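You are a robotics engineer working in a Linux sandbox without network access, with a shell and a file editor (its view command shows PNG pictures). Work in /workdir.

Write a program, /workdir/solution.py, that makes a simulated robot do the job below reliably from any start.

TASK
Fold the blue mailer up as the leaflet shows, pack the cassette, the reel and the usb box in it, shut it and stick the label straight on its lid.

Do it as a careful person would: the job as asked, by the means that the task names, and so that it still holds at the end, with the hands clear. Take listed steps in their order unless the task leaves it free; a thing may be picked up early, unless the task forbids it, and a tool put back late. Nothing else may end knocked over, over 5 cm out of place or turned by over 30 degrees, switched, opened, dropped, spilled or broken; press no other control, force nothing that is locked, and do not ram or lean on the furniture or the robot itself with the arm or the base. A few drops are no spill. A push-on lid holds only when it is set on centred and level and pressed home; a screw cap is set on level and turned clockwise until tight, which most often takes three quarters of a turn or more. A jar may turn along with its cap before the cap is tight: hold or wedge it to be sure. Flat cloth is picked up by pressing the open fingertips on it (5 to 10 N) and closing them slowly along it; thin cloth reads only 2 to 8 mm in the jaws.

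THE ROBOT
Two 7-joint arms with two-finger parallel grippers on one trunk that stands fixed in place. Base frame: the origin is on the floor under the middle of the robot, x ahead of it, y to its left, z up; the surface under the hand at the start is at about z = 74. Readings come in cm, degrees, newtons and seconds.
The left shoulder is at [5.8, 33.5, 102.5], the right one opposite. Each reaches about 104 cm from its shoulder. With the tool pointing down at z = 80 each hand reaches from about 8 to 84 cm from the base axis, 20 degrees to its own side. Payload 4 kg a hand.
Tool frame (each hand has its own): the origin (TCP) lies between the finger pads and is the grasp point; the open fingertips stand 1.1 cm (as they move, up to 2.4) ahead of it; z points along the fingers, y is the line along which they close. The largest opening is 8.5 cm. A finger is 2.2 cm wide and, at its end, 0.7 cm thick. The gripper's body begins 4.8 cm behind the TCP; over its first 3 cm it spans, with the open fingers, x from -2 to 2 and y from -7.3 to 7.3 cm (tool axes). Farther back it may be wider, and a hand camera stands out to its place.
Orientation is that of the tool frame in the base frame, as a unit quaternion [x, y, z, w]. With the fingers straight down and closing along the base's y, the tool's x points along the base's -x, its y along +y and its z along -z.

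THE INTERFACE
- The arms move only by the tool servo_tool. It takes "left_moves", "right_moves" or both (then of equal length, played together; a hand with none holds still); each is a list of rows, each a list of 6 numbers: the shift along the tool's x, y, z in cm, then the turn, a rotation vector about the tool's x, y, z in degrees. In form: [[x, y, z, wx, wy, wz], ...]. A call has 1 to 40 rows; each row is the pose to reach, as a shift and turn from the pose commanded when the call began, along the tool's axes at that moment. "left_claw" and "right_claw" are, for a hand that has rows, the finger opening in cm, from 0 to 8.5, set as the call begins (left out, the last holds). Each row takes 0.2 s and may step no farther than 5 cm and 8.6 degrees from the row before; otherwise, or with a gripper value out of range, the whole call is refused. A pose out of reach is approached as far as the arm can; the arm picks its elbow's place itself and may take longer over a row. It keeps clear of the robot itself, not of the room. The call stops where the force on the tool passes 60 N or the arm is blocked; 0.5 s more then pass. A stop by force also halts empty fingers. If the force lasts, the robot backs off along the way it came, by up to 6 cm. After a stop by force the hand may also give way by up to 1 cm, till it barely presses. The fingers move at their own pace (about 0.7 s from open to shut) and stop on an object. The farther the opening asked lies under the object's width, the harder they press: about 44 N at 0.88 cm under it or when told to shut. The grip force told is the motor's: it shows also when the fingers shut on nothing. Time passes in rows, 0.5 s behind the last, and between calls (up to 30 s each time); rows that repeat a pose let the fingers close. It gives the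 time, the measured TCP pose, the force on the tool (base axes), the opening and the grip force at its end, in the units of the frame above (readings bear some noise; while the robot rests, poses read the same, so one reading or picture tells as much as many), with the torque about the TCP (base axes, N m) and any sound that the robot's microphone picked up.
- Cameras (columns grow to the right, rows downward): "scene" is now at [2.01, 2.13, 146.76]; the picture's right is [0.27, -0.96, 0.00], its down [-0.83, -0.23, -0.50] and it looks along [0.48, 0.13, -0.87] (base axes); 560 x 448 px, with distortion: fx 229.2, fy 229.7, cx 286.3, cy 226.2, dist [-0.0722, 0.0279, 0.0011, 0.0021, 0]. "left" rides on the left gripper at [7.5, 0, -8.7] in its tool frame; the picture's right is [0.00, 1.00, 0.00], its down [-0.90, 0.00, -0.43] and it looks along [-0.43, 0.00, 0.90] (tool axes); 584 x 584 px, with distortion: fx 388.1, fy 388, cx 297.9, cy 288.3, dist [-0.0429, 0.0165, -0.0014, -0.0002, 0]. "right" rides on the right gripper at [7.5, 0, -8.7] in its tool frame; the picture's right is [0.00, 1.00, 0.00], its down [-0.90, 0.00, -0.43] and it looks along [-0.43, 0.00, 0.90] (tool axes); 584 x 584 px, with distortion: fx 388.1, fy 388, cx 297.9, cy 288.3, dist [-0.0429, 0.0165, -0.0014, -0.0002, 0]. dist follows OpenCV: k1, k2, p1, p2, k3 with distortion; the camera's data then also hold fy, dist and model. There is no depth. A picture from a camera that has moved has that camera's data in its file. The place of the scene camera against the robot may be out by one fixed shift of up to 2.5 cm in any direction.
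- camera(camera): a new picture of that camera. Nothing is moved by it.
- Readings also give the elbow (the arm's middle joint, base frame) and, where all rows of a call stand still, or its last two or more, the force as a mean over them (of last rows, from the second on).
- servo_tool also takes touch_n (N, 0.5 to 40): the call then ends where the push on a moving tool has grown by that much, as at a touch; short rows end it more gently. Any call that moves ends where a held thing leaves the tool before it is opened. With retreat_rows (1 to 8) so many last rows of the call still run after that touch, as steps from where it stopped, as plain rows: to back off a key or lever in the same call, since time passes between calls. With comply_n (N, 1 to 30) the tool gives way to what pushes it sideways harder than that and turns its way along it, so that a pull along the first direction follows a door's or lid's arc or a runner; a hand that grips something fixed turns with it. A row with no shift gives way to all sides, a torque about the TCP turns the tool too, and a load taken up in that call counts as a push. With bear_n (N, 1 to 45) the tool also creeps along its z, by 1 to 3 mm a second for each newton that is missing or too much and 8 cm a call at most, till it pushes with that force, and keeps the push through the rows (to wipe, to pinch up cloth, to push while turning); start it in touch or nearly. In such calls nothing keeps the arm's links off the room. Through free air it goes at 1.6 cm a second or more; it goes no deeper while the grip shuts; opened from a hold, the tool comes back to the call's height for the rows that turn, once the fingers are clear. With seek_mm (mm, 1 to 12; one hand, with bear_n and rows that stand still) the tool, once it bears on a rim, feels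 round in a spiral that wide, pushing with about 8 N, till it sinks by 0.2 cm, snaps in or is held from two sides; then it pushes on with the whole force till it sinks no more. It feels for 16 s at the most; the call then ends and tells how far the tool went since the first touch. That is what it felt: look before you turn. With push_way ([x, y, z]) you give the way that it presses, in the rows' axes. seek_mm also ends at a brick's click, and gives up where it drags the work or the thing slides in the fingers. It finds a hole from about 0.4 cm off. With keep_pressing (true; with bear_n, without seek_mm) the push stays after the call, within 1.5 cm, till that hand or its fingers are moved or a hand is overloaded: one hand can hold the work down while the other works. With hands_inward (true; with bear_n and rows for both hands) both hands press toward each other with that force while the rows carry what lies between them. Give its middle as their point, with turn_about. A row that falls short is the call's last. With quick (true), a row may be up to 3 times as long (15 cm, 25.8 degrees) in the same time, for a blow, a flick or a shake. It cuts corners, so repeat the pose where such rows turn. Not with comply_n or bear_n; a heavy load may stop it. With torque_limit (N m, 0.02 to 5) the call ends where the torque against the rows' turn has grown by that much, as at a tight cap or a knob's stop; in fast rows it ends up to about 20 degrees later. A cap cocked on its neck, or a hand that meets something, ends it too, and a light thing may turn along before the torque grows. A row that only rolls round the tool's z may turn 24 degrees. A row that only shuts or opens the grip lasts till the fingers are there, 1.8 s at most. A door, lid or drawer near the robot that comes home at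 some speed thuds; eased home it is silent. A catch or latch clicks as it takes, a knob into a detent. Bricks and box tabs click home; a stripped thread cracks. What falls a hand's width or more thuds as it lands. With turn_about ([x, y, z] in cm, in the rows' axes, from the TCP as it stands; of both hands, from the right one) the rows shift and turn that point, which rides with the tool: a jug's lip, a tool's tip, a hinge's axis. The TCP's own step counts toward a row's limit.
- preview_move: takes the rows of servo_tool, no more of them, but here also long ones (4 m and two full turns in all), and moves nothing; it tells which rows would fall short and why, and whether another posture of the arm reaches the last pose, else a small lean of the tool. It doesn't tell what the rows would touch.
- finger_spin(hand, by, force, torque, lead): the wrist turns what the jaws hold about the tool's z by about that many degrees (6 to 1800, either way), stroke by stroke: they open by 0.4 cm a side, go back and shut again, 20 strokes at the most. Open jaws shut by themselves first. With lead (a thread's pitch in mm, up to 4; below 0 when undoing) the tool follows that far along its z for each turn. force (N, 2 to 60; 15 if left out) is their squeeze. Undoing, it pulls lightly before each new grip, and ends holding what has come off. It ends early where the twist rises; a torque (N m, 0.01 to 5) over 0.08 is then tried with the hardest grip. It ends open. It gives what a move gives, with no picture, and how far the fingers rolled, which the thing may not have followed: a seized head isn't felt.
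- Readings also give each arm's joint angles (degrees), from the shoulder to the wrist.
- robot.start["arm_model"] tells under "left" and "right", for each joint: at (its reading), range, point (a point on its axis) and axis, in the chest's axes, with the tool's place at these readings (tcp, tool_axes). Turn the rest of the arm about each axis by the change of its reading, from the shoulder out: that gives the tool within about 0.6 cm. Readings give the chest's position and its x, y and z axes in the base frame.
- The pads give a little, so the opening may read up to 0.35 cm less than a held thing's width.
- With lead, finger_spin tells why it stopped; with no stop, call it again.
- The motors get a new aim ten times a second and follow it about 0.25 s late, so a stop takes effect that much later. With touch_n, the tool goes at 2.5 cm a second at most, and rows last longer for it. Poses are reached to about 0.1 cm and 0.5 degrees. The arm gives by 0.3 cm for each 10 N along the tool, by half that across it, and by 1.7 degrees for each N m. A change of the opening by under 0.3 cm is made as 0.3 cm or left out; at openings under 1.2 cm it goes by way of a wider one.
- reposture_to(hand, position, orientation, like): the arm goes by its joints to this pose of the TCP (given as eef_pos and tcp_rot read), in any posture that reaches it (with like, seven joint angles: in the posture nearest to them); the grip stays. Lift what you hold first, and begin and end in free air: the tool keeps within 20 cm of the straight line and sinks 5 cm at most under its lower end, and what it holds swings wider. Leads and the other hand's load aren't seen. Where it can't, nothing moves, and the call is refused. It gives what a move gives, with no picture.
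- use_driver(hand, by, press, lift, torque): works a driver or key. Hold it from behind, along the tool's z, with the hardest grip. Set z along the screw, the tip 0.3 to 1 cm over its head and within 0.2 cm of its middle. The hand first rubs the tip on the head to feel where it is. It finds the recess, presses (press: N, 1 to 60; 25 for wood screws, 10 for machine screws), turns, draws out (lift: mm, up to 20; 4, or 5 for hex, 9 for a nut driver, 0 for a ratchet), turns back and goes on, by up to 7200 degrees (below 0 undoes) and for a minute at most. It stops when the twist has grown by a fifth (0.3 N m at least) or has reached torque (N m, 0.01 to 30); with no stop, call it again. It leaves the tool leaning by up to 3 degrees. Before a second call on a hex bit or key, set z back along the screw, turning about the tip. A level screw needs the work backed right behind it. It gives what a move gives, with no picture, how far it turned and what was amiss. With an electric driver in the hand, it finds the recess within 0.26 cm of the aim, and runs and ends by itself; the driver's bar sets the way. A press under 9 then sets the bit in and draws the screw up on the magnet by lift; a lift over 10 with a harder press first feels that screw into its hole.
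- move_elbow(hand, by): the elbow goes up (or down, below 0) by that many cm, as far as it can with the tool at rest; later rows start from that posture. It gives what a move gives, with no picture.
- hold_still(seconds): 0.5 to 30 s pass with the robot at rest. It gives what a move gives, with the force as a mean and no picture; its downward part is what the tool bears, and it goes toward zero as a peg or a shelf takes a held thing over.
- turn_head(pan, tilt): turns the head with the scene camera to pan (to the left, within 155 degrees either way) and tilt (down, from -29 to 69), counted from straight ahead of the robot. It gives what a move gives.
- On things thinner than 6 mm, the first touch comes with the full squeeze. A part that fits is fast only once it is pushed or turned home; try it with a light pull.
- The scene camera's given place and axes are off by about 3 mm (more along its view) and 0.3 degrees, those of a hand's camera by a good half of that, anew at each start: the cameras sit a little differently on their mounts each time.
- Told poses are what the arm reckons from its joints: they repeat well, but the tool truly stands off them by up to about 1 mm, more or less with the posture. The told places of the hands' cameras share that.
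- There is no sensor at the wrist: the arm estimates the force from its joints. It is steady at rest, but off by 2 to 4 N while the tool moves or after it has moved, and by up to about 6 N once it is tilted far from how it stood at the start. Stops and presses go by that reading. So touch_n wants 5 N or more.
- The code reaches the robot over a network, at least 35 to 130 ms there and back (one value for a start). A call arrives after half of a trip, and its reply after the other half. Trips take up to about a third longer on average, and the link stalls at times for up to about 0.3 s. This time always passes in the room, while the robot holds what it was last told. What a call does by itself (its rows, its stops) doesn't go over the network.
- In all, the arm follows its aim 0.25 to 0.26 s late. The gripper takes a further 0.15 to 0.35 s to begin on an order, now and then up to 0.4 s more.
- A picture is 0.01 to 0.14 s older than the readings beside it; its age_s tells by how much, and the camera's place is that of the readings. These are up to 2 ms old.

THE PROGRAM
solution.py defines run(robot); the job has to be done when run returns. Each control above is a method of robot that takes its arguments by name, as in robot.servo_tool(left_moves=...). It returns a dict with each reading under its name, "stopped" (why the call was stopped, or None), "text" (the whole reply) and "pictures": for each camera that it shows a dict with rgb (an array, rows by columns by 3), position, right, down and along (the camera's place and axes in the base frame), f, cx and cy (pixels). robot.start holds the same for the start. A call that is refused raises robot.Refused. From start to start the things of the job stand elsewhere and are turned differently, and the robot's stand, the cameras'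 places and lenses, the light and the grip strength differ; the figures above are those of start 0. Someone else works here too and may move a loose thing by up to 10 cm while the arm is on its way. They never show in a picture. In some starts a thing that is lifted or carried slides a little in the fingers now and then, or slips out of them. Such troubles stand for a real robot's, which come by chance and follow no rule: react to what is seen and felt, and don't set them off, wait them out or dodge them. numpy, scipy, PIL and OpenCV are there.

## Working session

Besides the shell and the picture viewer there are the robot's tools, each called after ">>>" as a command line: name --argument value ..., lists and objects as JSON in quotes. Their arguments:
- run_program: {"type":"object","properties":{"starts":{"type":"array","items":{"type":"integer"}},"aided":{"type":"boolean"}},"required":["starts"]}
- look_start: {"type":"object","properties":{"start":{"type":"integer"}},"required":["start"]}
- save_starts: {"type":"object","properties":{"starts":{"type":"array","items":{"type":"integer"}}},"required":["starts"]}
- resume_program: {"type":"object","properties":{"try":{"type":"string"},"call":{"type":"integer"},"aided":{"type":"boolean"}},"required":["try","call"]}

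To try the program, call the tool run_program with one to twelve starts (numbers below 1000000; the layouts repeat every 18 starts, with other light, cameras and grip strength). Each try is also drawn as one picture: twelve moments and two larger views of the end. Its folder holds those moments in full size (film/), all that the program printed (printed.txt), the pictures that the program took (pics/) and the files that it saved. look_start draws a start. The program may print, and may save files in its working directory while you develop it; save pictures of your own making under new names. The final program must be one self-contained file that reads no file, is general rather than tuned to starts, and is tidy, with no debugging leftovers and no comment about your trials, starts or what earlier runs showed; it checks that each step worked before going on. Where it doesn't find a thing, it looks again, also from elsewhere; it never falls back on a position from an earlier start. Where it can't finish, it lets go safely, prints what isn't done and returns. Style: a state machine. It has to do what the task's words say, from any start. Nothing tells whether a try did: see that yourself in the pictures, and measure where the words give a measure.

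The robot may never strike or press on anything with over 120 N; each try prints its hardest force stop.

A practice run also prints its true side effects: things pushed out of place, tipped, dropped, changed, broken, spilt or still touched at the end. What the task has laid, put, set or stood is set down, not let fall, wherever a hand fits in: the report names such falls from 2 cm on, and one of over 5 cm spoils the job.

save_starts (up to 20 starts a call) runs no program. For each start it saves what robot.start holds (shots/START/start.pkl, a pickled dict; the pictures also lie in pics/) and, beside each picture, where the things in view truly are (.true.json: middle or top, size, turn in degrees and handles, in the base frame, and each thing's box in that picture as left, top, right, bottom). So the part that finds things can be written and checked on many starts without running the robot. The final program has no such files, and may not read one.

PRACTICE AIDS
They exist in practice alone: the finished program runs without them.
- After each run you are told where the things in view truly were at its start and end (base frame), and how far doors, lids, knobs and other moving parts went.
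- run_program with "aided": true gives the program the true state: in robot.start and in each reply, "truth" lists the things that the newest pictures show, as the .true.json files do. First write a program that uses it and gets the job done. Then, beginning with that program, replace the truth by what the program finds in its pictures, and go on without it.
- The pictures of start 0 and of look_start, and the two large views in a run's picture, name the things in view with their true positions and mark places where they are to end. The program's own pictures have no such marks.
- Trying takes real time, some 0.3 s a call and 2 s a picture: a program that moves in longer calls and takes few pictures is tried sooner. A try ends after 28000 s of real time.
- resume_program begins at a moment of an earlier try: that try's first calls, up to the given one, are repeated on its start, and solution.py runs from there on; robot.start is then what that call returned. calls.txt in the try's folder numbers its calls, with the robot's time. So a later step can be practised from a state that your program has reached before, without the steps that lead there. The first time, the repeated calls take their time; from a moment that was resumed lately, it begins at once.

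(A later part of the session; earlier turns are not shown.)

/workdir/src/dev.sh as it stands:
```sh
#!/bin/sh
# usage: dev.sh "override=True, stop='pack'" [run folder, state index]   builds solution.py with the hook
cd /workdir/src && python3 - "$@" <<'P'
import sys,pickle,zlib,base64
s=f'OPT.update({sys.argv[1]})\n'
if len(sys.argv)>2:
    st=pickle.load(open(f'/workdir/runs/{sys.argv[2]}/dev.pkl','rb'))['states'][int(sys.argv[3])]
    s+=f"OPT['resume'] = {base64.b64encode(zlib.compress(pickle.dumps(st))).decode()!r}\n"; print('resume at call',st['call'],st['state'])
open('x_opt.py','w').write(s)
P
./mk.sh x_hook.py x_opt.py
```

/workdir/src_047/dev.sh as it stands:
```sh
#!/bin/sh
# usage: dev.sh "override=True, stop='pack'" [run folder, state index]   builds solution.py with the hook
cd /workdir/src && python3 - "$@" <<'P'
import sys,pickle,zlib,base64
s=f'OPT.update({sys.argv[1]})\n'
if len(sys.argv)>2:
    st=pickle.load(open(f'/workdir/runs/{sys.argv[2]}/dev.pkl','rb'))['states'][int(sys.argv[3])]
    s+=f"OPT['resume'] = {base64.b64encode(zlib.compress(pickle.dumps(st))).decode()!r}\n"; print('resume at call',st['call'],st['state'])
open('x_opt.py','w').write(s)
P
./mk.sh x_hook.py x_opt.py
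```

```bash
cd /workdir/src; ./dev.sh "fails=4, override=True"
```

```text
(no output)
```

>>> run_program --starts '[48,49,50,51,52,53,56,62,64,61]' --aided true

```text
start 48: the program ran to its end; ended at 995 s after 479 calls; force stops 1, the hardest at 60 N; side effects: tm mailer flap is still touched; picture: runs/061_start48/film.png
truly, at the start (base frame, cm): blue mailer middle [44.7, -0.1, 74.2], turned -119.0 degrees; cassette middle [29.3, -14.4, 75.0], turned 82.0 degrees; blue mailer inside top [45.1, -0.3, 74.3], turned -119.0 degrees; reel middle [68.5, -27.4, 74.8], turned -57.0 degrees; usb box middle [43.5, -27.7, 74.8], turned 2.0 degrees; label middle [35.5, 45.7, 81.5], turned -66.0 degrees; blue mailer left inner wall middle [54.3, 17.1, 74.1], turned to 0.0 degrees (shut 90.0, open 0.0); blue mailer left wall top middle [52.6, 14.0, 74.1], turned to 0.0 degrees (shut 90.0, open 0.0); blue mailer left outer wall middle [50.9, 10.9, 74.2], turned to -0.0 degrees (shut 90.0, open 0.0); blue mailer left front ear middle [42.7, 14.2, 74.1], turned to -0.0 degrees (shut 90.0, open 0.0); blue mailer left back ear middle [58.0, 5.6, 74.2], turned to 0.0 degrees (shut 90.0, open 0.0); blue mailer right lid wing middle [54.9, -18.0, 74.1], turned to 0.0 degrees (shut 90.0, open 0.0); blue mailer right back ear middle [46.7, -14.4, 74.2], turned to -0.0 degrees (shut 90.0, open 0.0); blue mailer front wall middle [37.0, 4.2, 74.1], turned to 0.0 degrees (shut 90.0, open 0.0); blue mailer right inner wall middle [35.1, -17.3, 74.1], turned to 0.0 degrees (shut 90.0, open 0.0); blue mailer right wall top middle [36.8, -14.3, 74.1], turned to -0.0 degrees (shut 90.0, open 0.0)
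truly, at the end (base frame, cm): blue mailer middle [39.4, -8.8, 74.1], turned -172.0 degrees; cassette middle [37.5, -9.9, 75.1], turned 93.0 degrees; blue mailer inside top [39.5, -9.2, 74.3], turned -172.0 degrees; reel middle [45.0, -10.2, 76.7], turned 148.0 degrees; usb box middle [44.4, -8.9, 75.1], turned -106.0 degrees; blue mailer tuck flap middle [38.8, -4.4, 86.8], turned to 81.0 degrees (shut 90.0, open 0.0); blue mailer lid middle [39.7, -10.6, 84.6], turned to 43.9 degrees (shut 90.0, open 0.0); blue mailer left lid wing middle [50.2, -9.2, 84.6], turned to -0.6 degrees (shut 90.0, open 0.0); blue mailer right lid wing middle [31.8, -9.9, 82.9], turned to 101.0 degrees (shut 90.0, open 0.0); blue mailer left wall top middle [48.4, -7.6, 80.7], turned to 89.8 degrees (shut 90.0, open 0.0); blue mailer front wall middle [38.7, -3.1, 77.4], turned to 88.2 degrees (shut 90.0, open 0.0); blue mailer left inner wall middle [48.0, -7.7, 77.5], turned to 89.6 degrees (shut 90.0, open 0.0); blue mailer left outer wall middle [48.7, -7.6, 77.4], turned to 89.6 degrees (shut 90.0, open 0.0); blue mailer back wall middle [40.2, -14.4, 77.4], turned to 90.5 degrees (shut 90.0, open 0.0); blue mailer left front ear middle [47.9, -4.4, 77.3], turned to 89.5 degrees (shut 90.0, open 0.0); blue mailer right front ear middle [30.0, -6.8, 77.3], turned to 87.2 degrees (shut 90.0, open 0.0)
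truly, parts that move: blue mailer left inner wall turns from 90 (shut) to 0 (open) degrees: 0 at the start, 0 to 100.4 on the way, 89.6 at the end; blue mailer left wall top turns from 90 (shut) to 0 (open) degrees: 0 at the start, 0 to 97.8 on the way, 89.8 at the end; blue mailer left outer wall turns from 90 (shut) to 0 (open) degrees: -0 at the start, -0 to 90.4 on the way, 89.6 at the end; blue mailer left front ear turns from 90 (shut) to 0 (open) degrees: -0 at the start, -76.5 to 154.8 on the way, 89.5 at the end; blue mailer left back ear turns from 90 (shut) to 0 (open) degrees: 0 at the start, -76.7 to 153.6 on the way, 89.5 at the end; blue mailer right lid wing turns from 90 (shut) to 0 (open) degrees: 0 at the start, 0 to 172 on the way, 101 at the end; blue mailer right back ear turns from 90 (shut) to 0 (open) degrees: -0 at the start, -76.7 to 150.7 on the way, 81 at the end; blue mailer front wall turns from 90 (shut) to 0 (open) degrees: 0 at the start, 0 to 160.6 on the way, 88.2 at the end
Trying to fold the lid's wings: the right hand did not get the side wall
Trying to fold the lid's wings: the right hand was stopped: stopped in row 13 (right hand): the force on the tool passed its limit at 60 N (the readings are from after the stop); the commanded pose is now the measured one
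Trying to fold the lid's wings: the right hand did not get the side wall
Trying to shut the lid with its flaps inside: row 22 steps farther than a row can; nothing moved
the left hand was stopped: out of reach

start 49: the program ran to its end; ended at 956 s after 469 calls; force stops 0; side effects: none; picture: runs/061_start49/film.png
truly, at the start (base frame, cm): blue mailer middle [53.8, -6.5, 74.1], turned -55.0 degrees; cassette middle [60.4, -32.7, 74.8], turned -167.0 degrees; blue mailer inside top [54.1, -6.2, 74.3], turned -55.0 degrees; reel middle [50.0, -33.0, 74.8], turned -67.0 degrees; usb box middle [78.1, -26.0, 74.8], turned -128.0 degrees; label middle [49.7, 35.0, 81.5], turned -89.0 degrees; blue mailer right front ear middle [53.2, -20.9, 74.1], turned to -0.0 degrees (shut 90.0, open 0.0); blue mailer left inner wall middle [42.5, 9.7, 74.1], turned to 0.0 degrees (shut 90.0, open 0.0); blue mailer left wall top middle [44.5, 6.8, 74.1], turned to 0.0 degrees (shut 90.0, open 0.0); blue mailer left outer wall middle [46.6, 3.9, 74.1], turned to -0.0 degrees (shut 90.0, open 0.0); blue mailer left back ear middle [54.4, 8.0, 74.1], turned to 0.0 degrees (shut 90.0, open 0.0); blue mailer front wall middle [46.5, -11.5, 74.1], turned to 0.0 degrees (shut 90.0, open 0.0); blue mailer left front ear middle [40.0, -2.0, 74.1], turned to -0.0 degrees (shut 90.0, open 0.0); blue mailer right outer wall middle [61.0, -16.8, 74.1], turned to -0.0 degrees (shut 90.0, open 0.0); blue mailer right wall top middle [63.0, -19.7, 74.1], turned to 0.0 degrees (shut 90.0, open 0.0); blue mailer right inner wall middle [65.0, -22.6, 74.1], turned to 0.0 degrees (shut 90.0, open 0.0)
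truly, at the end (base frame, cm): blue mailer middle [46.6, -16.3, 74.1], turned -90.0 degrees; label middle [46.8, -18.5, 80.6], turned -91.0 degrees; blue mailer right wall top middle [46.6, -25.3, 80.7], turned to 88.1 degrees (shut 90.0, open 0.0); label feeder middle [53.5, 35.1, 77.7], turned -89.0 degrees; blue mailer right lid wing middle [46.7, -24.0, 78.1], turned to 102.0 degrees (shut 90.0, open 0.0); blue mailer right outer wall middle [46.6, -25.6, 77.4], turned to 89.6 degrees (shut 90.0, open 0.0); blue mailer right inner wall middle [46.6, -24.9, 77.5], turned to 91.2 degrees (shut 90.0, open 0.0); blue mailer right front ear middle [43.4, -25.3, 77.3], turned to 89.5 degrees (shut 90.0, open 0.0); blue mailer lid middle [46.7, -16.3, 80.4], turned to 91.5 degrees (shut 90.0, open 0.0); blue mailer front wall middle [40.9, -16.3, 77.4], turned to 89.4 degrees (shut 90.0, open 0.0); blue mailer tuck flap middle [41.2, -16.3, 77.3], turned to 88.1 degrees (shut 90.0, open 0.0); blue mailer back wall middle [52.2, -16.3, 77.4], turned to 90.9 degrees (shut 90.0, open 0.0); leaflet middle [73.8, 40.3, 87.3], turned -95.0 degrees; blue mailer left wall top middle [46.7, -7.3, 80.7], turned to 86.4 degrees (shut 90.0, open 0.0); blue mailer left lid wing middle [46.8, -8.6, 78.1], turned to 101.9 degrees (shut 90.0, open 0.0); blue mailer left inner wall middle [46.7, -7.6, 77.5], turned to 92.9 degrees (shut 90.0, open 0.0)
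truly, parts that move: blue mailer right front ear turns from 90 (shut) to 0 (open) degrees: -0 at the start, -76 to 153.2 on the way, 89.5 at the end; blue mailer left inner wall turns from 90 (shut) to 0 (open) degrees: 0 at the start, 0 to 109.4 on the way, 92.9 at the end; blue mailer left wall top turns from 90 (shut) to 0 (open) degrees: 0 at the start, 0 to 97.8 on the way, 86.4 at the end; blue mailer left outer wall turns from 90 (shut) to 0 (open) degrees: -0 at the start, -0 to 90.4 on the way, 89.6 at the end; blue mailer left back ear turns from 90 (shut) to 0 (open) degrees: 0 at the start, -75.5 to 148.6 on the way, 89.5 at the end; blue mailer front wall turns from 90 (shut) to 0 (open) degrees: 0 at the start, 0 to 160.4 on the way, 89.4 at the end; blue mailer left front ear turns from 90 (shut) to 0 (open) degrees: -0 at the start, -76 to 153.8 on the way, 89.5 at the end; blue mailer right outer wall turns from 90 (shut) to 0 (open) degrees: -0 at the start, -0 to 90.4 on the way, 89.6 at the end
Trying to clear the items away and turn the blank square to the robot: the fingers did not get the cassette

start 50: the program ran to its end; ended at 780 s after 395 calls; force stops 0; side effects: none; picture: runs/061_start50/film.png
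truly, at the start (base frame, cm): blue mailer middle [52.3, 4.8, 74.1], turned -123.0 degrees; cassette middle [59.8, -31.7, 74.8], turned 130.0 degrees; blue mailer inside top [52.6, 4.6, 74.3], turned -123.0 degrees; reel middle [52.3, -18.3, 74.8], turned 63.0 degrees; usb box middle [70.5, -22.6, 74.8], turned -99.0 degrees; label middle [50.3, 38.8, 81.5], turned -72.0 degrees; blue mailer left front ear middle [51.1, 19.3, 74.1], turned to -0.0 degrees (shut 90.0, open 0.0); blue mailer left outer wall middle [59.1, 15.5, 74.1], turned to -0.0 degrees (shut 90.0, open 0.0); blue mailer left wall top middle [61.0, 18.5, 74.1], turned to 0.0 degrees (shut 90.0, open 0.0); blue mailer front wall middle [44.8, 9.6, 74.1], turned to 0.0 degrees (shut 90.0, open 0.0); blue mailer left inner wall middle [62.9, 21.4, 74.1], turned to 0.0 degrees (shut 90.0, open 0.0); label feeder middle [53.8, 40.0, 77.7], turned -72.0 degrees; blue mailer right back ear middle [53.5, -9.6, 74.1], turned to 0.0 degrees (shut 90.0, open 0.0); blue mailer right inner wall middle [41.6, -11.8, 74.1], turned to 0.0 degrees (shut 90.0, open 0.0); blue mailer right lid wing middle [61.4, -13.6, 74.1], turned to 0.0 degrees (shut 90.0, open 0.0); blue mailer right wall top middle [43.5, -8.8, 74.1], turned to 0.0 degrees (shut 90.0, open 0.0)
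truly, at the end (base frame, cm): blue mailer middle [48.3, 3.7, 74.1], turned -125.0 degrees; cassette middle [59.8, -31.7, 74.8], turned 130.0 degrees; blue mailer inside top [48.6, 3.5, 74.3], turned -125.0 degrees; reel middle [38.6, -26.1, 74.8], turned 63.0 degrees; usb box middle [64.5, -22.5, 74.8], turned -90.0 degrees; label middle [50.3, 38.8, 81.5], turned -72.0 degrees; blue mailer right lid wing middle [48.6, -9.4, 85.9], turned to 0.8 degrees (shut 90.0, open 0.0); blue mailer tuck flap middle [56.6, -2.1, 93.9], turned to 0.3 degrees (shut 90.0, open 0.0); blue mailer right inner wall middle [42.4, -4.8, 81.1], turned to 69.4 degrees (shut 90.0, open 0.0); blue mailer lid middle [54.7, -0.8, 85.9], turned to -11.9 degrees (shut 90.0, open 0.0); blue mailer right wall top middle [40.6, -7.2, 79.6], turned to 38.2 degrees (shut 90.0, open 0.0); blue mailer right back ear middle [45.9, -5.8, 77.5], turned to 86.5 degrees (shut 90.0, open 0.0); blue mailer left lid wing middle [60.8, 7.9, 85.9], turned to 0.1 degrees (shut 90.0, open 0.0); blue mailer left front ear middle [51.0, 12.8, 77.2], turned to 89.5 degrees (shut 90.0, open 0.0); blue mailer right outer wall middle [41.8, -5.6, 76.7], turned to 51.7 degrees (shut 90.0, open 0.0); blue mailer right front ear middle [40.6, -1.9, 77.2], turned to 89.1 degrees (shut 90.0, open 0.0)
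truly, parts that move: blue mailer left front ear turns from 90 (shut) to 0 (open) degrees: -0 at the start, -76 to 154.5 on the way, 89.5 at the end; blue mailer left outer wall turns from 90 (shut) to 0 (open) degrees: -0 at the start, -0 to 3.1 on the way, 0.3 at the end; blue mailer left wall top turns from 90 (shut) to 0 (open) degrees: 0 at the start, 0 to 0.1 on the way, 0.1 at the end; blue mailer front wall turns from 90 (shut) to 0 (open) degrees: 0 at the start, 0 to 160.4 on the way, 91.3 at the end; blue mailer left inner wall turns from 90 (shut) to 0 (open) degrees: 0 at the start, 0 to 0 on the way, 0 at the end; blue mailer right back ear turns from 90 (shut) to 0 (open) degrees: 0 at the start, -76 to 150.7 on the way, 86.5 at the end; blue mailer right inner wall turns from 90 (shut) to 0 (open) degrees: 0 at the start, 0 to 118.3 on the way, 69.4 at the end; blue mailer right lid wing turns from 90 (shut) to 0 (open) degrees: 0 at the start, 0 to 1.3 on the way, 0.8 at the end
Not done: could not roll an inner wall over till its tabs click; the steps after it were left out.

start 51: the program ran to its end; ended at 670 s after 311 calls; force stops 1, the hardest at 60 N; side effects: none; picture: runs/061_start51/film.png
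truly, at the start (base frame, cm): blue mailer middle [39.0, -4.8, 74.1], turned -103.0 degrees; cassette middle [52.5, -30.5, 74.8], turned -63.0 degrees; blue mailer inside top [39.4, -4.9, 74.3], turned -103.0 degrees; reel middle [57.5, -41.0, 74.8], turned 33.0 degrees; usb box middle [68.9, -38.3, 74.8], turned -83.0 degrees; label middle [45.4, 32.8, 81.5], turned -98.0 degrees; blue mailer left back ear middle [50.1, 4.5, 74.1], turned to 0.0 degrees (shut 90.0, open 0.0); blue mailer left outer wall middle [41.8, 7.5, 74.1], turned to -0.0 degrees (shut 90.0, open 0.0); blue mailer left wall top middle [42.6, 11.0, 74.1], turned to 0.0 degrees (shut 90.0, open 0.0); blue mailer left inner wall middle [43.4, 14.4, 74.1], turned to 0.0 degrees (shut 90.0, open 0.0); blue mailer back wall middle [47.7, -6.8, 74.1], turned to -0.0 degrees (shut 90.0, open 0.0); blue mailer left lid wing middle [58.6, 1.6, 74.1], turned to 0.0 degrees (shut 90.0, open 0.0); blue mailer left front ear middle [33.0, 8.4, 74.1], turned to -0.0 degrees (shut 90.0, open 0.0); blue mailer lid middle [56.2, -8.7, 74.1], turned to -0.0 degrees (shut 90.0, open 0.0); blue mailer front wall middle [30.3, -2.8, 74.1], turned to 0.0 degrees (shut 90.0, open 0.0); blue mailer right inner wall middle [34.6, -24.0, 74.1], turned to 0.0 degrees (shut 90.0, open 0.0)
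truly, at the end (base frame, cm): blue mailer middle [38.9, -24.0, 79.7], turned -88.0 degrees; cassette middle [40.0, -43.1, 74.8], turned -90.0 degrees; blue mailer inside top [39.1, -24.0, 79.3], turned -88.0 degrees; reel middle [57.5, -41.0, 74.8], turned 33.0 degrees; usb box middle [69.0, -38.5, 74.8], turned 0.0 degrees; label middle [45.4, 32.8, 81.5], turned -98.0 degrees; blue mailer right outer wall middle [41.7, -35.3, 80.1], turned to 51.3 degrees (shut 90.0, open 0.0); blue mailer right front ear middle [41.7, -33.0, 83.3], turned to 87.6 degrees (shut 90.0, open 0.0); blue mailer right wall top middle [44.6, -37.2, 80.5], turned to 42.1 degrees (shut 90.0, open 0.0); blue mailer right inner wall middle [46.0, -34.2, 80.8], turned to 65.3 degrees (shut 90.0, open 0.0); blue mailer front wall middle [41.2, -24.0, 85.8], turned to 89.6 degrees (shut 90.0, open 0.0); blue mailer back wall middle [43.0, -23.9, 74.7], turned to 90.4 degrees (shut 90.0, open 0.0); blue mailer right lid wing middle [52.0, -34.2, 74.8], turned to 0.7 degrees (shut 90.0, open 0.0); blue mailer left front ear middle [41.2, -14.8, 83.3], turned to 87.6 degrees (shut 90.0, open 0.0); blue mailer lid middle [51.6, -23.6, 74.8], turned to -13.0 degrees (shut 90.0, open 0.0); blue mailer left back ear middle [42.2, -14.8, 77.1], turned to 86.5 degrees (shut 90.0, open 0.0)
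truly, parts that move: blue mailer left back ear turns from 90 (shut) to 0 (open) degrees: 0 at the start, -77.3 to 150.1 on the way, 86.5 at the end; blue mailer left outer wall turns from 90 (shut) to 0 (open) degrees: -0 at the start, -0 to 2.9 on the way, 1.1 at the end; blue mailer left wall top turns from 90 (shut) to 0 (open) degrees: 0 at the start, 0 to 0.9 on the way, 0.9 at the end; blue mailer left inner wall turns from 90 (shut) to 0 (open) degrees: 0 at the start, 0 to 0.7 on the way, 0.7 at the end; blue mailer back wall turns from 90 (shut) to 0 (open) degrees: -0 at the start, -0 to 160.8 on the way, 90.4 at the end; blue mailer left lid wing turns from 90 (shut) to 0 (open) degrees: 0 at the start, 0 to 0.1 on the way, 0.1 at the end; blue mailer left front ear turns from 90 (shut) to 0 (open) degrees: -0 at the start, -76.8 to 151.9 on the way, 87.6 at the end; blue mailer lid turns from 90 (shut) to 0 (open) degrees: -0 at the start, -45.3 to 0.2 on the way, -13 at the end
Trying to move the tray so that the left hand gets at its side: the right hand was stopped: stopped in row 13 (right hand): the force on the tool passed its limit at 60 N (the readings are from after the stop); the commanded pose is now the measured one
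Trying to move the tray so that the left hand gets at its side: the right hand did not get the side wall
Trying to move the tray so that the left hand gets at its side: the right hand did not get the side wall
Trying to move the tray so that the left hand gets at its side: the right hand did not get the side wall
the right hand did not get the side wall

start 52: the program ran to its end; ended at 816 s after 411 calls; force stops 0; side effects: none; picture: runs/061_start52/film.png
truly, at the start (base frame, cm): blue mailer middle [50.7, 6.7, 74.2], turned -157.0 degrees; cassette middle [45.8, -29.1, 74.8], turned 154.0 degrees; blue mailer inside top [50.9, 6.3, 74.3], turned -157.0 degrees; reel middle [59.2, -32.9, 74.8], turned -157.0 degrees; usb box middle [70.4, -24.0, 74.8], turned -135.0 degrees; label middle [35.7, 29.3, 81.5], turned -102.0 degrees; blue mailer front wall middle [47.2, 14.8, 74.2], turned to -0.0 degrees (shut 90.0, open 0.0); blue mailer left front ear middle [57.8, 19.3, 74.2], turned to -0.0 degrees (shut 90.0, open 0.0); blue mailer left outer wall middle [62.3, 11.7, 74.2], turned to 0.0 degrees (shut 90.0, open 0.0); label feeder middle [39.4, 28.6, 77.7], turned -102.0 degrees; blue mailer left wall top middle [65.6, 13.1, 74.2], turned to -0.0 degrees (shut 90.0, open 0.0); blue mailer right front ear middle [36.7, 10.2, 74.2], turned to -0.0 degrees (shut 90.0, open 0.0); blue mailer left inner wall middle [68.8, 14.5, 74.2], turned to -0.0 degrees (shut 90.0, open 0.0); blue mailer back wall middle [54.2, -1.5, 74.2], turned to -0.0 degrees (shut 90.0, open 0.0); blue mailer left back ear middle [64.7, 3.2, 74.2], turned to -0.0 degrees (shut 90.0, open 0.0); blue mailer right outer wall middle [39.1, 1.7, 74.2], turned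 to 0.0 degrees (shut 90.0, open 0.0)
truly, at the end (base frame, cm): blue mailer middle [46.6, -3.8, 74.2], turned -114.0 degrees; cassette middle [34.9, -31.1, 74.8], turned 90.0 degrees; blue mailer inside top [47.0, -4.0, 74.3], turned -114.0 degrees; reel middle [64.1, -34.1, 74.8], turned 174.0 degrees; usb box middle [73.1, -33.4, 74.8], turned 0.0 degrees; label middle [35.7, 29.3, 81.5], turned -102.0 degrees; blue mailer right lid wing middle [49.3, -16.7, 85.9], turned to 0.8 degrees (shut 90.0, open 0.0); blue mailer tuck flap middle [55.9, -8.0, 93.9], turned to 0.1 degrees (shut 90.0, open 0.0); blue mailer right wall top middle [42.9, -12.1, 80.8], turned to 69.6 degrees (shut 90.0, open 0.0); blue mailer lid middle [53.7, -7.0, 85.9], turned to -13.1 degrees (shut 90.0, open 0.0); blue mailer left lid wing middle [58.0, 2.7, 85.9], turned to 0.1 degrees (shut 90.0, open 0.0); blue mailer right back ear middle [46.0, -13.4, 77.4], turned to 89.5 degrees (shut 90.0, open 0.0); blue mailer right inner wall middle [43.1, -11.6, 77.7], turned to 107.6 degrees (shut 90.0, open 0.0); blue mailer right outer wall middle [42.8, -12.3, 77.4], turned to 89.8 degrees (shut 90.0, open 0.0); blue mailer left front ear middle [47.5, 5.7, 77.2], turned to 88.5 degrees (shut 90.0, open 0.0); blue mailer left back ear middle [53.4, 3.1, 77.4], turned to 87.2 degrees (shut 90.0, open 0.0)
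truly, parts that move: blue mailer front wall turns from 90 (shut) to 0 (open) degrees: -0 at the start, -0 to 160.6 on the way, 91.3 at the end; blue mailer left front ear turns from 90 (shut) to 0 (open) degrees: -0 at the start, -76.6 to 154.2 on the way, 88.5 at the end; blue mailer left outer wall turns from 90 (shut) to 0 (open) degrees: 0 at the start, 0 to 3.2 on the way, -0 at the end; blue mailer left wall top turns from 90 (shut) to 0 (open) degrees: -0 at the start, -0 to 0.1 on the way, 0.1 at the end; blue mailer right front ear turns from 90 (shut) to 0 (open) degrees: -0 at the start, -76.6 to 153.6 on the way, 89.5 at the end; blue mailer left inner wall turns from 90 (shut) to 0 (open) degrees: -0 at the start, -0 to -0 on the way, 0 at the end; blue mailer back wall turns from 90 (shut) to 0 (open) degrees: -0 at the start, -0 to 160.8 on the way, 85.9 at the end; blue mailer left back ear turns from 90 (shut) to 0 (open) degrees: -0 at the start, -77.2 to 151.5 on the way, 87.2 at the end
Not done: could not roll an inner wall over till its tabs click; the steps after it were left out.

start 53: the program ran to its end; ended at 858 s after 427 calls; force stops 0; side effects: none; picture: runs/061_start53/film.png
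truly, at the start (base frame, cm): blue mailer middle [50.9, -5.9, 74.1], turned -119.0 degrees; cassette middle [78.3, -16.9, 75.1], turned 6.0 degrees; blue mailer inside top [51.2, -6.1, 74.3], turned -119.0 degrees; reel middle [52.9, -30.1, 74.8], turned 21.0 degrees; usb box middle [73.3, -26.0, 75.1], turned 134.0 degrees; label middle [40.5, 36.3, 81.5], turned -97.0 degrees; blue mailer left front ear middle [48.7, 8.4, 74.1], turned to -0.0 degrees (shut 90.0, open 0.0); blue mailer left wall top middle [58.7, 8.3, 74.1], turned to 0.0 degrees (shut 90.0, open 0.0); blue mailer left inner wall middle [60.3, 11.4, 74.1], turned to 0.0 degrees (shut 90.0, open 0.0); blue mailer left outer wall middle [56.9, 5.2, 74.1], turned to -0.0 degrees (shut 90.0, open 0.0); blue mailer left back ear middle [64.1, 0.0, 74.1], turned to 0.0 degrees (shut 90.0, open 0.0); blue mailer front wall middle [43.1, -1.6, 74.1], turned to 0.0 degrees (shut 90.0, open 0.0); blue mailer right inner wall middle [41.4, -23.1, 74.1], turned to 0.0 degrees (shut 90.0, open 0.0); blue mailer right back ear middle [53.0, -20.2, 74.1], turned to -0.0 degrees (shut 90.0, open 0.0); blue mailer right lid wing middle [61.3, -23.6, 74.2], turned to 0.0 degrees (shut 90.0, open 0.0); blue mailer right wall top middle [43.1, -20.1, 74.1], turned to 0.0 degrees (shut 90.0, open 0.0)
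truly, at the end (base frame, cm): blue mailer middle [47.3, -5.0, 74.1], turned -118.0 degrees; cassette middle [64.1, -25.0, 74.8], turned -180.0 degrees; blue mailer inside top [47.7, -5.2, 74.3], turned -118.0 degrees; reel middle [64.0, -32.5, 74.8], turned -40.0 degrees; usb box middle [73.5, -34.4, 74.8], turned -179.0 degrees; label middle [40.5, 36.3, 81.5], turned -97.0 degrees; blue mailer right lid wing middle [49.1, -17.9, 85.9], turned to 0.8 degrees (shut 90.0, open 0.0); blue mailer tuck flap middle [56.2, -9.7, 93.9], turned to 0.3 degrees (shut 90.0, open 0.0); blue mailer right inner wall middle [42.5, -13.9, 80.6], turned to 75.8 degrees (shut 90.0, open 0.0); blue mailer right wall top middle [41.0, -16.7, 79.6], turned to 40.3 degrees (shut 90.0, open 0.0); blue mailer lid middle [54.1, -8.6, 85.9], turned to -12.4 degrees (shut 90.0, open 0.0); blue mailer left lid wing middle [59.1, 0.8, 85.9], turned to 0.1 degrees (shut 90.0, open 0.0); blue mailer right back ear middle [46.0, -14.6, 77.4], turned to 88.1 degrees (shut 90.0, open 0.0); blue mailer left front ear middle [48.9, 4.4, 77.2], turned to 89.3 degrees (shut 90.0, open 0.0); blue mailer right outer wall middle [42.0, -15.0, 76.7], turned to 51.9 degrees (shut 90.0, open 0.0); blue mailer right front ear middle [40.3, -11.5, 77.2], turned to 88.6 degrees (shut 90.0, open 0.0)
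truly, parts that move: blue mailer left front ear turns from 90 (shut) to 0 (open) degrees: -0 at the start, -76.4 to 155.2 on the way, 89.3 at the end; blue mailer left wall top turns from 90 (shut) to 0 (open) degrees: 0 at the start, 0 to 0.2 on the way, 0.2 at the end; blue mailer left inner wall turns from 90 (shut) to 0 (open) degrees: 0 at the start, 0 to 0 on the way, 0 at the end; blue mailer left outer wall turns from 90 (shut) to 0 (open) degrees: -0 at the start, -0 to 2.7 on the way, 0.5 at the end; blue mailer left back ear turns from 90 (shut) to 0 (open) degrees: 0 at the start, -76 to 151.7 on the way, 87 at the end; blue mailer front wall turns from 90 (shut) to 0 (open) degrees: 0 at the start, 0 to 160.5 on the way, 91.3 at the end; blue mailer right inner wall turns from 90 (shut) to 0 (open) degrees: 0 at the start, 0 to 138.3 on the way, 75.8 at the end; blue mailer right back ear turns from 90 (shut) to 0 (open) degrees: -0 at the start, -76 to 151.8 on the way, 88.1 at the end
Not done: could not roll an inner wall over till its tabs click; the steps after it were left out.

start 56: the program ran to its end; ended at 948 s after 451 calls; force stops 0; side effects: none; picture: runs/061_start56/film.png
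truly, at the start (base frame, cm): blue mailer middle [49.4, -2.5, 74.2], turned 10.0 degrees; cassette middle [34.5, -24.1, 74.8], turned -128.0 degrees; blue mailer inside top [49.3, -2.1, 74.3], turned 10.0 degrees; reel middle [50.5, -21.8, 74.8], turned -19.0 degrees; usb box middle [64.8, -27.2, 74.8], turned 18.0 degrees; label middle [34.9, 37.6, 81.5], turned -86.0 degrees; blue mailer right lid wing middle [56.9, 16.7, 74.2], turned to -0.0 degrees (shut 90.0, open 0.0); blue mailer lid middle [46.4, 14.9, 74.2], turned to -0.0 degrees (shut 90.0, open 0.0); blue mailer right back ear middle [59.3, 8.0, 74.2], turned to -0.0 degrees (shut 90.0, open 0.0); blue mailer back wall middle [47.9, 6.3, 74.2], turned to -0.0 degrees (shut 90.0, open 0.0); blue mailer tuck flap middle [45.0, 23.1, 74.1], turned to 0.0 degrees (shut 90.0, open 0.0); blue mailer right outer wall middle [61.8, -0.4, 74.2], turned to 0.0 degrees (shut 90.0, open 0.0); blue mailer left lid wing middle [36.0, 13.1, 74.2], turned to -0.0 degrees (shut 90.0, open 0.0); blue mailer right wall top middle [65.3, 0.2, 74.2], turned to -0.0 degrees (shut 90.0, open 0.0); blue mailer left back ear middle [36.6, 4.2, 74.2], turned to -0.0 degrees (shut 90.0, open 0.0); blue mailer front wall middle [50.9, -11.3, 74.2], turned to -0.0 degrees (shut 90.0, open 0.0)
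truly, at the end (base frame, cm): label middle [45.1, -12.4, 80.6], turned -87.0 degrees; label feeder middle [38.7, 37.9, 77.7], turned -86.0 degrees; leaflet middle [59.5, 46.1, 87.3], turned -80.0 degrees; blue mailer right wall top middle [45.2, -19.3, 80.7], turned to 83.9 degrees (shut 90.0, open 0.0); blue mailer right outer wall middle [45.2, -19.7, 77.4], turned to 89.6 degrees (shut 90.0, open 0.0); blue mailer right inner wall middle [45.2, -19.0, 77.5], turned to 95.4 degrees (shut 90.0, open 0.0); blue mailer right lid wing middle [45.3, -18.0, 78.1], turned to 101.7 degrees (shut 90.0, open 0.0); blue mailer right front ear middle [42.1, -19.5, 77.3], turned to 89.5 degrees (shut 90.0, open 0.0); blue mailer lid middle [44.9, -10.3, 80.4], turned to 91.5 degrees (shut 90.0, open 0.0); blue mailer back wall middle [50.4, -10.1, 77.4], turned to 90.9 degrees (shut 90.0, open 0.0); blue mailer front wall middle [39.2, -10.6, 77.4], turned to 89.4 degrees (shut 90.0, open 0.0); blue mailer tuck flap middle [39.5, -10.6, 77.3], turned to 88.1 degrees (shut 90.0, open 0.0); blue mailer left wall top middle [44.5, -1.3, 80.7], turned to 88.0 degrees (shut 90.0, open 0.0); blue mailer left lid wing middle [44.7, -2.6, 78.1], turned to 102.1 degrees (shut 90.0, open 0.0); blue mailer left inner wall middle [44.5, -1.7, 77.5], turned to 91.4 degrees (shut 90.0, open 0.0); blue mailer left front ear middle [41.3, -1.5, 77.3], turned to 89.5 degrees (shut 90.0, open 0.0)
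truly, parts that move: blue mailer right lid wing turns from 90 (shut) to 0 (open) degrees: -0 at the start, -0 to 172 on the way, 101.7 at the end; blue mailer lid turns from 90 (shut) to 0 (open) degrees: -0 at the start, -46.4 to 91.5 on the way, 91.5 at the end; blue mailer right back ear turns from 90 (shut) to 0 (open) degrees: -0 at the start, -78.7 to 153.1 on the way, 89.5 at the end; blue mailer back wall turns from 90 (shut) to 0 (open) degrees: -0 at the start, -0 to 161.2 on the way, 90.9 at the end; blue mailer tuck flap turns from 90 (shut) to 0 (open) degrees: 0 at the start, -0.7 to 115 on the way, 88.1 at the end; blue mailer right outer wall turns from 90 (shut) to 0 (open) degrees: 0 at the start, 0 to 90.4 on the way, 89.6 at the end; blue mailer left lid wing turns from 90 (shut) to 0 (open) degrees: -0 at the start, -0 to 172 on the way, 102.1 at the end; blue mailer right wall top turns from 90 (shut) to 0 (open) degrees: -0 at the start, -0 to 86.3 on the way, 83.9 at the end
Trying to fold the back wall up: the right hand was stopped: out of reach

start 62: the program ran to its end; ended at 869 s after 432 calls; force stops 0; side effects: none; picture: runs/061_start62/film.png
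truly, at the start (base frame, cm): blue mailer middle [36.6, -1.1, 74.1], turned -123.0 degrees; cassette middle [36.4, -25.2, 74.8], turned 143.0 degrees; blue mailer inside top [36.9, -1.4, 74.3], turned -123.0 degrees; reel middle [51.7, -11.4, 75.1], turned -133.0 degrees; usb box middle [64.9, -14.7, 75.0], turned 138.0 degrees; label middle [29.2, 46.1, 81.5], turned -103.0 degrees; blue mailer left inner wall middle [47.2, 15.5, 74.1], turned to 0.0 degrees (shut 90.0, open 0.0); blue mailer left wall top middle [45.3, 12.5, 74.1], turned to -0.0 degrees (shut 90.0, open 0.0); blue mailer right lid wing middle [45.7, -19.6, 74.1], turned to 0.0 degrees (shut 90.0, open 0.0); blue mailer left outer wall middle [43.4, 9.5, 74.1], turned to -0.0 degrees (shut 90.0, open 0.0); blue mailer tuck flap middle [58.5, -15.2, 74.1], turned to -0.0 degrees (shut 90.0, open 0.0); blue mailer lid middle [51.4, -10.7, 74.1], turned to -0.0 degrees (shut 90.0, open 0.0); blue mailer left front ear middle [35.4, 13.3, 74.1], turned to -0.0 degrees (shut 90.0, open 0.0); blue mailer left back ear middle [50.2, 3.8, 74.1], turned to 0.0 degrees (shut 90.0, open 0.0); blue mailer right back ear middle [37.8, -15.6, 74.1], turned to 0.0 degrees (shut 90.0, open 0.0); blue mailer back wall middle [44.1, -6.0, 74.1], turned to -0.0 degrees (shut 90.0, open 0.0)
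truly, at the end (base frame, cm): blue mailer middle [44.4, 0.7, 74.1], turned -114.0 degrees; cassette middle [54.0, -29.0, 74.8], turned 180.0 degrees; blue mailer inside top [44.7, 0.5, 74.3], turned -114.0 degrees; reel middle [32.8, -24.8, 74.8], turned -96.0 degrees; usb box middle [62.0, -26.0, 74.8], turned 90.0 degrees; label middle [29.2, 46.1, 81.5], turned -103.0 degrees; blue mailer right lid wing middle [46.7, -12.0, 86.0], turned to 1.1 degrees (shut 90.0, open 0.0); blue mailer tuck flap middle [53.2, -3.3, 94.0], turned to -0.8 degrees (shut 90.0, open 0.0); blue mailer right inner wall middle [40.2, -8.6, 80.6], turned to 75.8 degrees (shut 90.0, open 0.0); blue mailer right wall top middle [38.9, -11.5, 79.6], turned to 39.9 degrees (shut 90.0, open 0.0); blue mailer lid middle [51.1, -2.4, 85.9], turned to -13.1 degrees (shut 90.0, open 0.0); blue mailer left lid wing middle [55.5, 7.3, 86.0], turned to 0.1 degrees (shut 90.0, open 0.0); blue mailer right back ear middle [43.6, -9.0, 77.4], turned to 87.0 degrees (shut 90.0, open 0.0); blue mailer left front ear middle [45.3, 10.2, 77.2], turned to 88.5 degrees (shut 90.0, open 0.0); blue mailer right outer wall middle [39.7, -9.7, 76.7], turned to 51.9 degrees (shut 90.0, open 0.0); blue mailer right front ear middle [37.8, -6.3, 77.2], turned to 89.0 degrees (shut 90.0, open 0.0)
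truly, parts that move: blue mailer left inner wall turns from 90 (shut) to 0 (open) degrees: 0 at the start, 0 to 0.1 on the way, 0.1 at the end; blue mailer left wall top turns from 90 (shut) to 0 (open) degrees: -0 at the start, -0 to 0.2 on the way, 0.2 at the end; blue mailer right lid wing turns from 90 (shut) to 0 (open) degrees: 0 at the start, -0.1 to 1.5 on the way, 1.1 at the end; blue mailer left outer wall turns from 90 (shut) to 0 (open) degrees: -0 at the start, -0 to 2.8 on the way, 0.5 at the end; blue mailer tuck flap turns from 90 (shut) to 0 (open) degrees: -0 at the start, -0.9 to -0 on the way, -0.8 at the end; blue mailer lid turns from 90 (shut) to 0 (open) degrees: -0 at the start, -45.5 to 0.3 on the way, -13.1 at the end; blue mailer left front ear turns from 90 (shut) to 0 (open) degrees: -0 at the start, -76.9 to 154.4 on the way, 88.5 at the end; blue mailer left back ear turns from 90 (shut) to 0 (open) degrees: 0 at the start, -77.3 to 151.7 on the way, 86.9 at the end
Not done: could not roll an inner wall over till its tabs click; the steps after it were left out.

start 64: the program ran to its end; ended at 959 s after 457 calls; force stops 0; side effects: none; picture: runs/061_start64/film.png
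truly, at the start (base frame, cm): blue mailer middle [54.4, -15.6, 74.2], turned 53.0 degrees; cassette middle [61.9, -43.5, 74.8], turned -20.0 degrees; blue mailer inside top [54.1, -15.3, 74.3], turned 53.0 degrees; reel middle [71.4, -43.6, 74.8], turned 105.0 degrees; usb box middle [73.5, -30.3, 74.8], turned -144.0 degrees; label middle [43.4, 19.9, 81.5], turned -90.0 degrees; blue mailer left inner wall middle [42.7, -31.4, 74.2], turned to -0.0 degrees (shut 90.0, open 0.0); blue mailer tuck flap middle [33.6, -0.1, 74.1], turned to 0.0 degrees (shut 90.0, open 0.0); blue mailer lid middle [40.3, -5.0, 74.2], turned to -0.0 degrees (shut 90.0, open 0.0); blue mailer left wall top middle [44.8, -28.6, 74.2], turned to -0.0 degrees (shut 90.0, open 0.0); blue mailer left front ear middle [54.6, -30.0, 74.2], turned to 0.0 degrees (shut 90.0, open 0.0); blue mailer right lid wing middle [46.6, 3.5, 74.2], turned to -0.0 degrees (shut 90.0, open 0.0); blue mailer left outer wall middle [46.9, -25.7, 74.2], turned to 0.0 degrees (shut 90.0, open 0.0); label feeder middle [47.2, 19.9, 77.7], turned -90.0 degrees; blue mailer back wall middle [47.3, -10.2, 74.2], turned to 0.0 degrees (shut 90.0, open 0.0); blue mailer left lid wing middle [34.0, -13.5, 74.1], turned to -0.0 degrees (shut 90.0, open 0.0)
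truly, at the end (base frame, cm): label middle [46.4, -24.7, 80.6], turned -90.0 degrees; blue mailer right wall top middle [46.3, -31.6, 80.7], turned to 84.3 degrees (shut 90.0, open 0.0); blue mailer right lid wing middle [46.4, -30.3, 78.1], turned to 101.7 degrees (shut 90.0, open 0.0); blue mailer lid middle [46.3, -22.6, 80.4], turned to 91.5 degrees (shut 90.0, open 0.0); blue mailer right inner wall middle [46.3, -31.3, 77.5], turned to 95.1 degrees (shut 90.0, open 0.0); blue mailer right outer wall middle [46.3, -32.0, 77.4], turned to 89.6 degrees (shut 90.0, open 0.0); blue mailer right front ear middle [43.1, -31.6, 77.3], turned to 89.5 degrees (shut 90.0, open 0.0); blue mailer front wall middle [40.6, -22.6, 77.4], turned to 89.4 degrees (shut 90.0, open 0.0); blue mailer tuck flap middle [40.9, -22.6, 77.3], turned to 88.1 degrees (shut 90.0, open 0.0); blue mailer back wall middle [51.9, -22.6, 77.4], turned to 91.0 degrees (shut 90.0, open 0.0); label feeder middle [47.2, 19.9, 77.7], turned -90.0 degrees; leaflet middle [69.6, 34.0, 87.3], turned -97.0 degrees; blue mailer left wall top middle [46.3, -13.6, 80.7], turned to 87.1 degrees (shut 90.0, open 0.0); blue mailer left lid wing middle [46.4, -14.9, 78.1], turned to 101.7 degrees (shut 90.0, open 0.0); blue mailer left inner wall middle [46.3, -14.0, 77.5], turned to 92.2 degrees (shut 90.0, open 0.0); blue mailer left outer wall middle [46.3, -13.3, 77.4], turned to 89.6 degrees (shut 90.0, open 0.0)
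truly, parts that move: blue mailer left inner wall turns from 90 (shut) to 0 (open) degrees: -0 at the start, -0 to 106.9 on the way, 92.2 at the end; blue mailer tuck flap turns from 90 (shut) to 0 (open) degrees: 0 at the start, 0 to 115 on the way, 88.1 at the end; blue mailer lid turns from 90 (shut) to 0 (open) degrees: -0 at the start, -45.3 to 91.5 on the way, 91.5 at the end; blue mailer left wall top turns from 90 (shut) to 0 (open) degrees: -0 at the start, -0 to 97.8 on the way, 87.1 at the end; blue mailer left front ear turns from 90 (shut) to 0 (open) degrees: 0 at the start, -76.9 to 154.4 on the way, 89.5 at the end; blue mailer right lid wing turns from 90 (shut) to 0 (open) degrees: -0 at the start, -0 to 172 on the way, 101.7 at the end; blue mailer left outer wall turns from 90 (shut) to 0 (open) degrees: 0 at the start, 0 to 90.4 on the way, 89.6 at the end; blue mailer back wall turns from 90 (shut) to 0 (open) degrees: 0 at the start, 0 to 160.7 on the way, 91 at the end

start 61: the program ran to its end; ended at 917 s after 435 calls; force stops 0; side effects: none; picture: runs/061_start61/film.png
truly, at the start (base frame, cm): blue mailer middle [61.6, -4.5, 74.2], turned 36.0 degrees; cassette middle [49.4, -28.2, 74.8], turned 18.0 degrees; blue mailer inside top [61.4, -4.2, 74.3], turned 36.0 degrees; reel middle [69.2, -34.5, 74.8], turned -132.0 degrees; usb box middle [80.3, -18.3, 74.8], turned -13.0 degrees; label middle [53.3, 37.5, 81.5], turned -90.0 degrees; blue mailer left inner wall middle [45.6, -15.9, 74.2], turned to -0.0 degrees (shut 90.0, open 0.0); blue mailer left wall top middle [48.4, -13.9, 74.2], turned to -0.0 degrees (shut 90.0, open 0.0); blue mailer left front ear middle [57.3, -18.3, 74.2], turned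 to -0.0 degrees (shut 90.0, open 0.0); blue mailer tuck flap middle [46.5, 16.7, 74.1], turned to 0.0 degrees (shut 90.0, open 0.0); blue mailer left outer wall middle [51.3, -11.8, 74.2], turned to 0.0 degrees (shut 90.0, open 0.0); blue mailer lid middle [51.3, 9.9, 74.2], turned to -0.0 degrees (shut 90.0, open 0.0); blue mailer right lid wing middle [60.0, 16.1, 74.2], turned to -0.0 degrees (shut 90.0, open 0.0); label feeder middle [57.1, 37.5, 77.7], turned -90.0 degrees; blue mailer left back ear middle [47.1, -4.0, 74.2], turned to -0.0 degrees (shut 90.0, open 0.0); blue mailer back wall middle [56.4, 2.8, 74.2], turned to -0.0 degrees (shut 90.0, open 0.0)
truly, at the end (base frame, cm): label middle [46.8, -8.2, 80.6], turned -89.0 degrees; label feeder middle [57.1, 37.5, 77.7], turned -90.0 degrees; blue mailer right wall top middle [47.0, -15.1, 80.7], turned to 85.0 degrees (shut 90.0, open 0.0); blue mailer right outer wall middle [47.0, -15.4, 77.4], turned to 89.6 degrees (shut 90.0, open 0.0); blue mailer right front ear middle [43.8, -15.2, 77.3], turned to 89.5 degrees (shut 90.0, open 0.0); blue mailer right inner wall middle [47.0, -14.7, 77.5], turned to 94.4 degrees (shut 90.0, open 0.0); blue mailer right lid wing middle [47.1, -13.8, 78.1], turned to 101.7 degrees (shut 90.0, open 0.0); blue mailer lid middle [46.9, -6.1, 80.4], turned to 91.5 degrees (shut 90.0, open 0.0); blue mailer front wall middle [41.1, -6.2, 77.4], turned to 89.4 degrees (shut 90.0, open 0.0); blue mailer tuck flap middle [41.4, -6.2, 77.3], turned to 88.1 degrees (shut 90.0, open 0.0); blue mailer left wall top middle [46.6, 2.9, 80.7], turned to 88.3 degrees (shut 90.0, open 0.0); blue mailer back wall middle [52.4, -6.0, 77.4], turned to 91.0 degrees (shut 90.0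, open 0.0); leaflet middle [78.1, 50.0, 87.3], turned -90.0 degrees; blue mailer left outer wall middle [46.6, 3.3, 77.4], turned to 89.6 degrees (shut 90.0, open 0.0); blue mailer left front ear middle [43.5, 2.9, 77.3], turned to 89.5 degrees (shut 90.0, open 0.0); blue mailer left inner wall middle [46.6, 2.5, 77.5], turned to 91.1 degrees (shut 90.0, open 0.0)
truly, parts that move: blue mailer left inner wall turns from 90 (shut) to 0 (open) degrees: -0 at the start, -0 to 110 on the way, 91.1 at the end; blue mailer left wall top turns from 90 (shut) to 0 (open) degrees: -0 at the start, -0 to 97.6 on the way, 88.3 at the end; blue mailer left front ear turns from 90 (shut) to 0 (open) degrees: -0 at the start, -76.9 to 156 on the way, 89.5 at the end; blue mailer tuck flap turns from 90 (shut) to 0 (open) degrees: 0 at the start, 0 to 115 on the way, 88.1 at the end; blue mailer left outer wall turns from 90 (shut) to 0 (open) degrees: 0 at the start, 0 to 90.4 on the way, 89.6 at the end; blue mailer lid turns from 90 (shut) to 0 (open) degrees: -0 at the start, -44.4 to 91.5 on the way, 91.5 at the end; blue mailer right lid wing turns from 90 (shut) to 0 (open) degrees: -0 at the start, -0 to 172 on the way, 101.7 at the end; blue mailer left back ear turns from 90 (shut) to 0 (open) degrees: -0 at the start, -75.3 to 150.1 on the way, 89.5 at the end
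```

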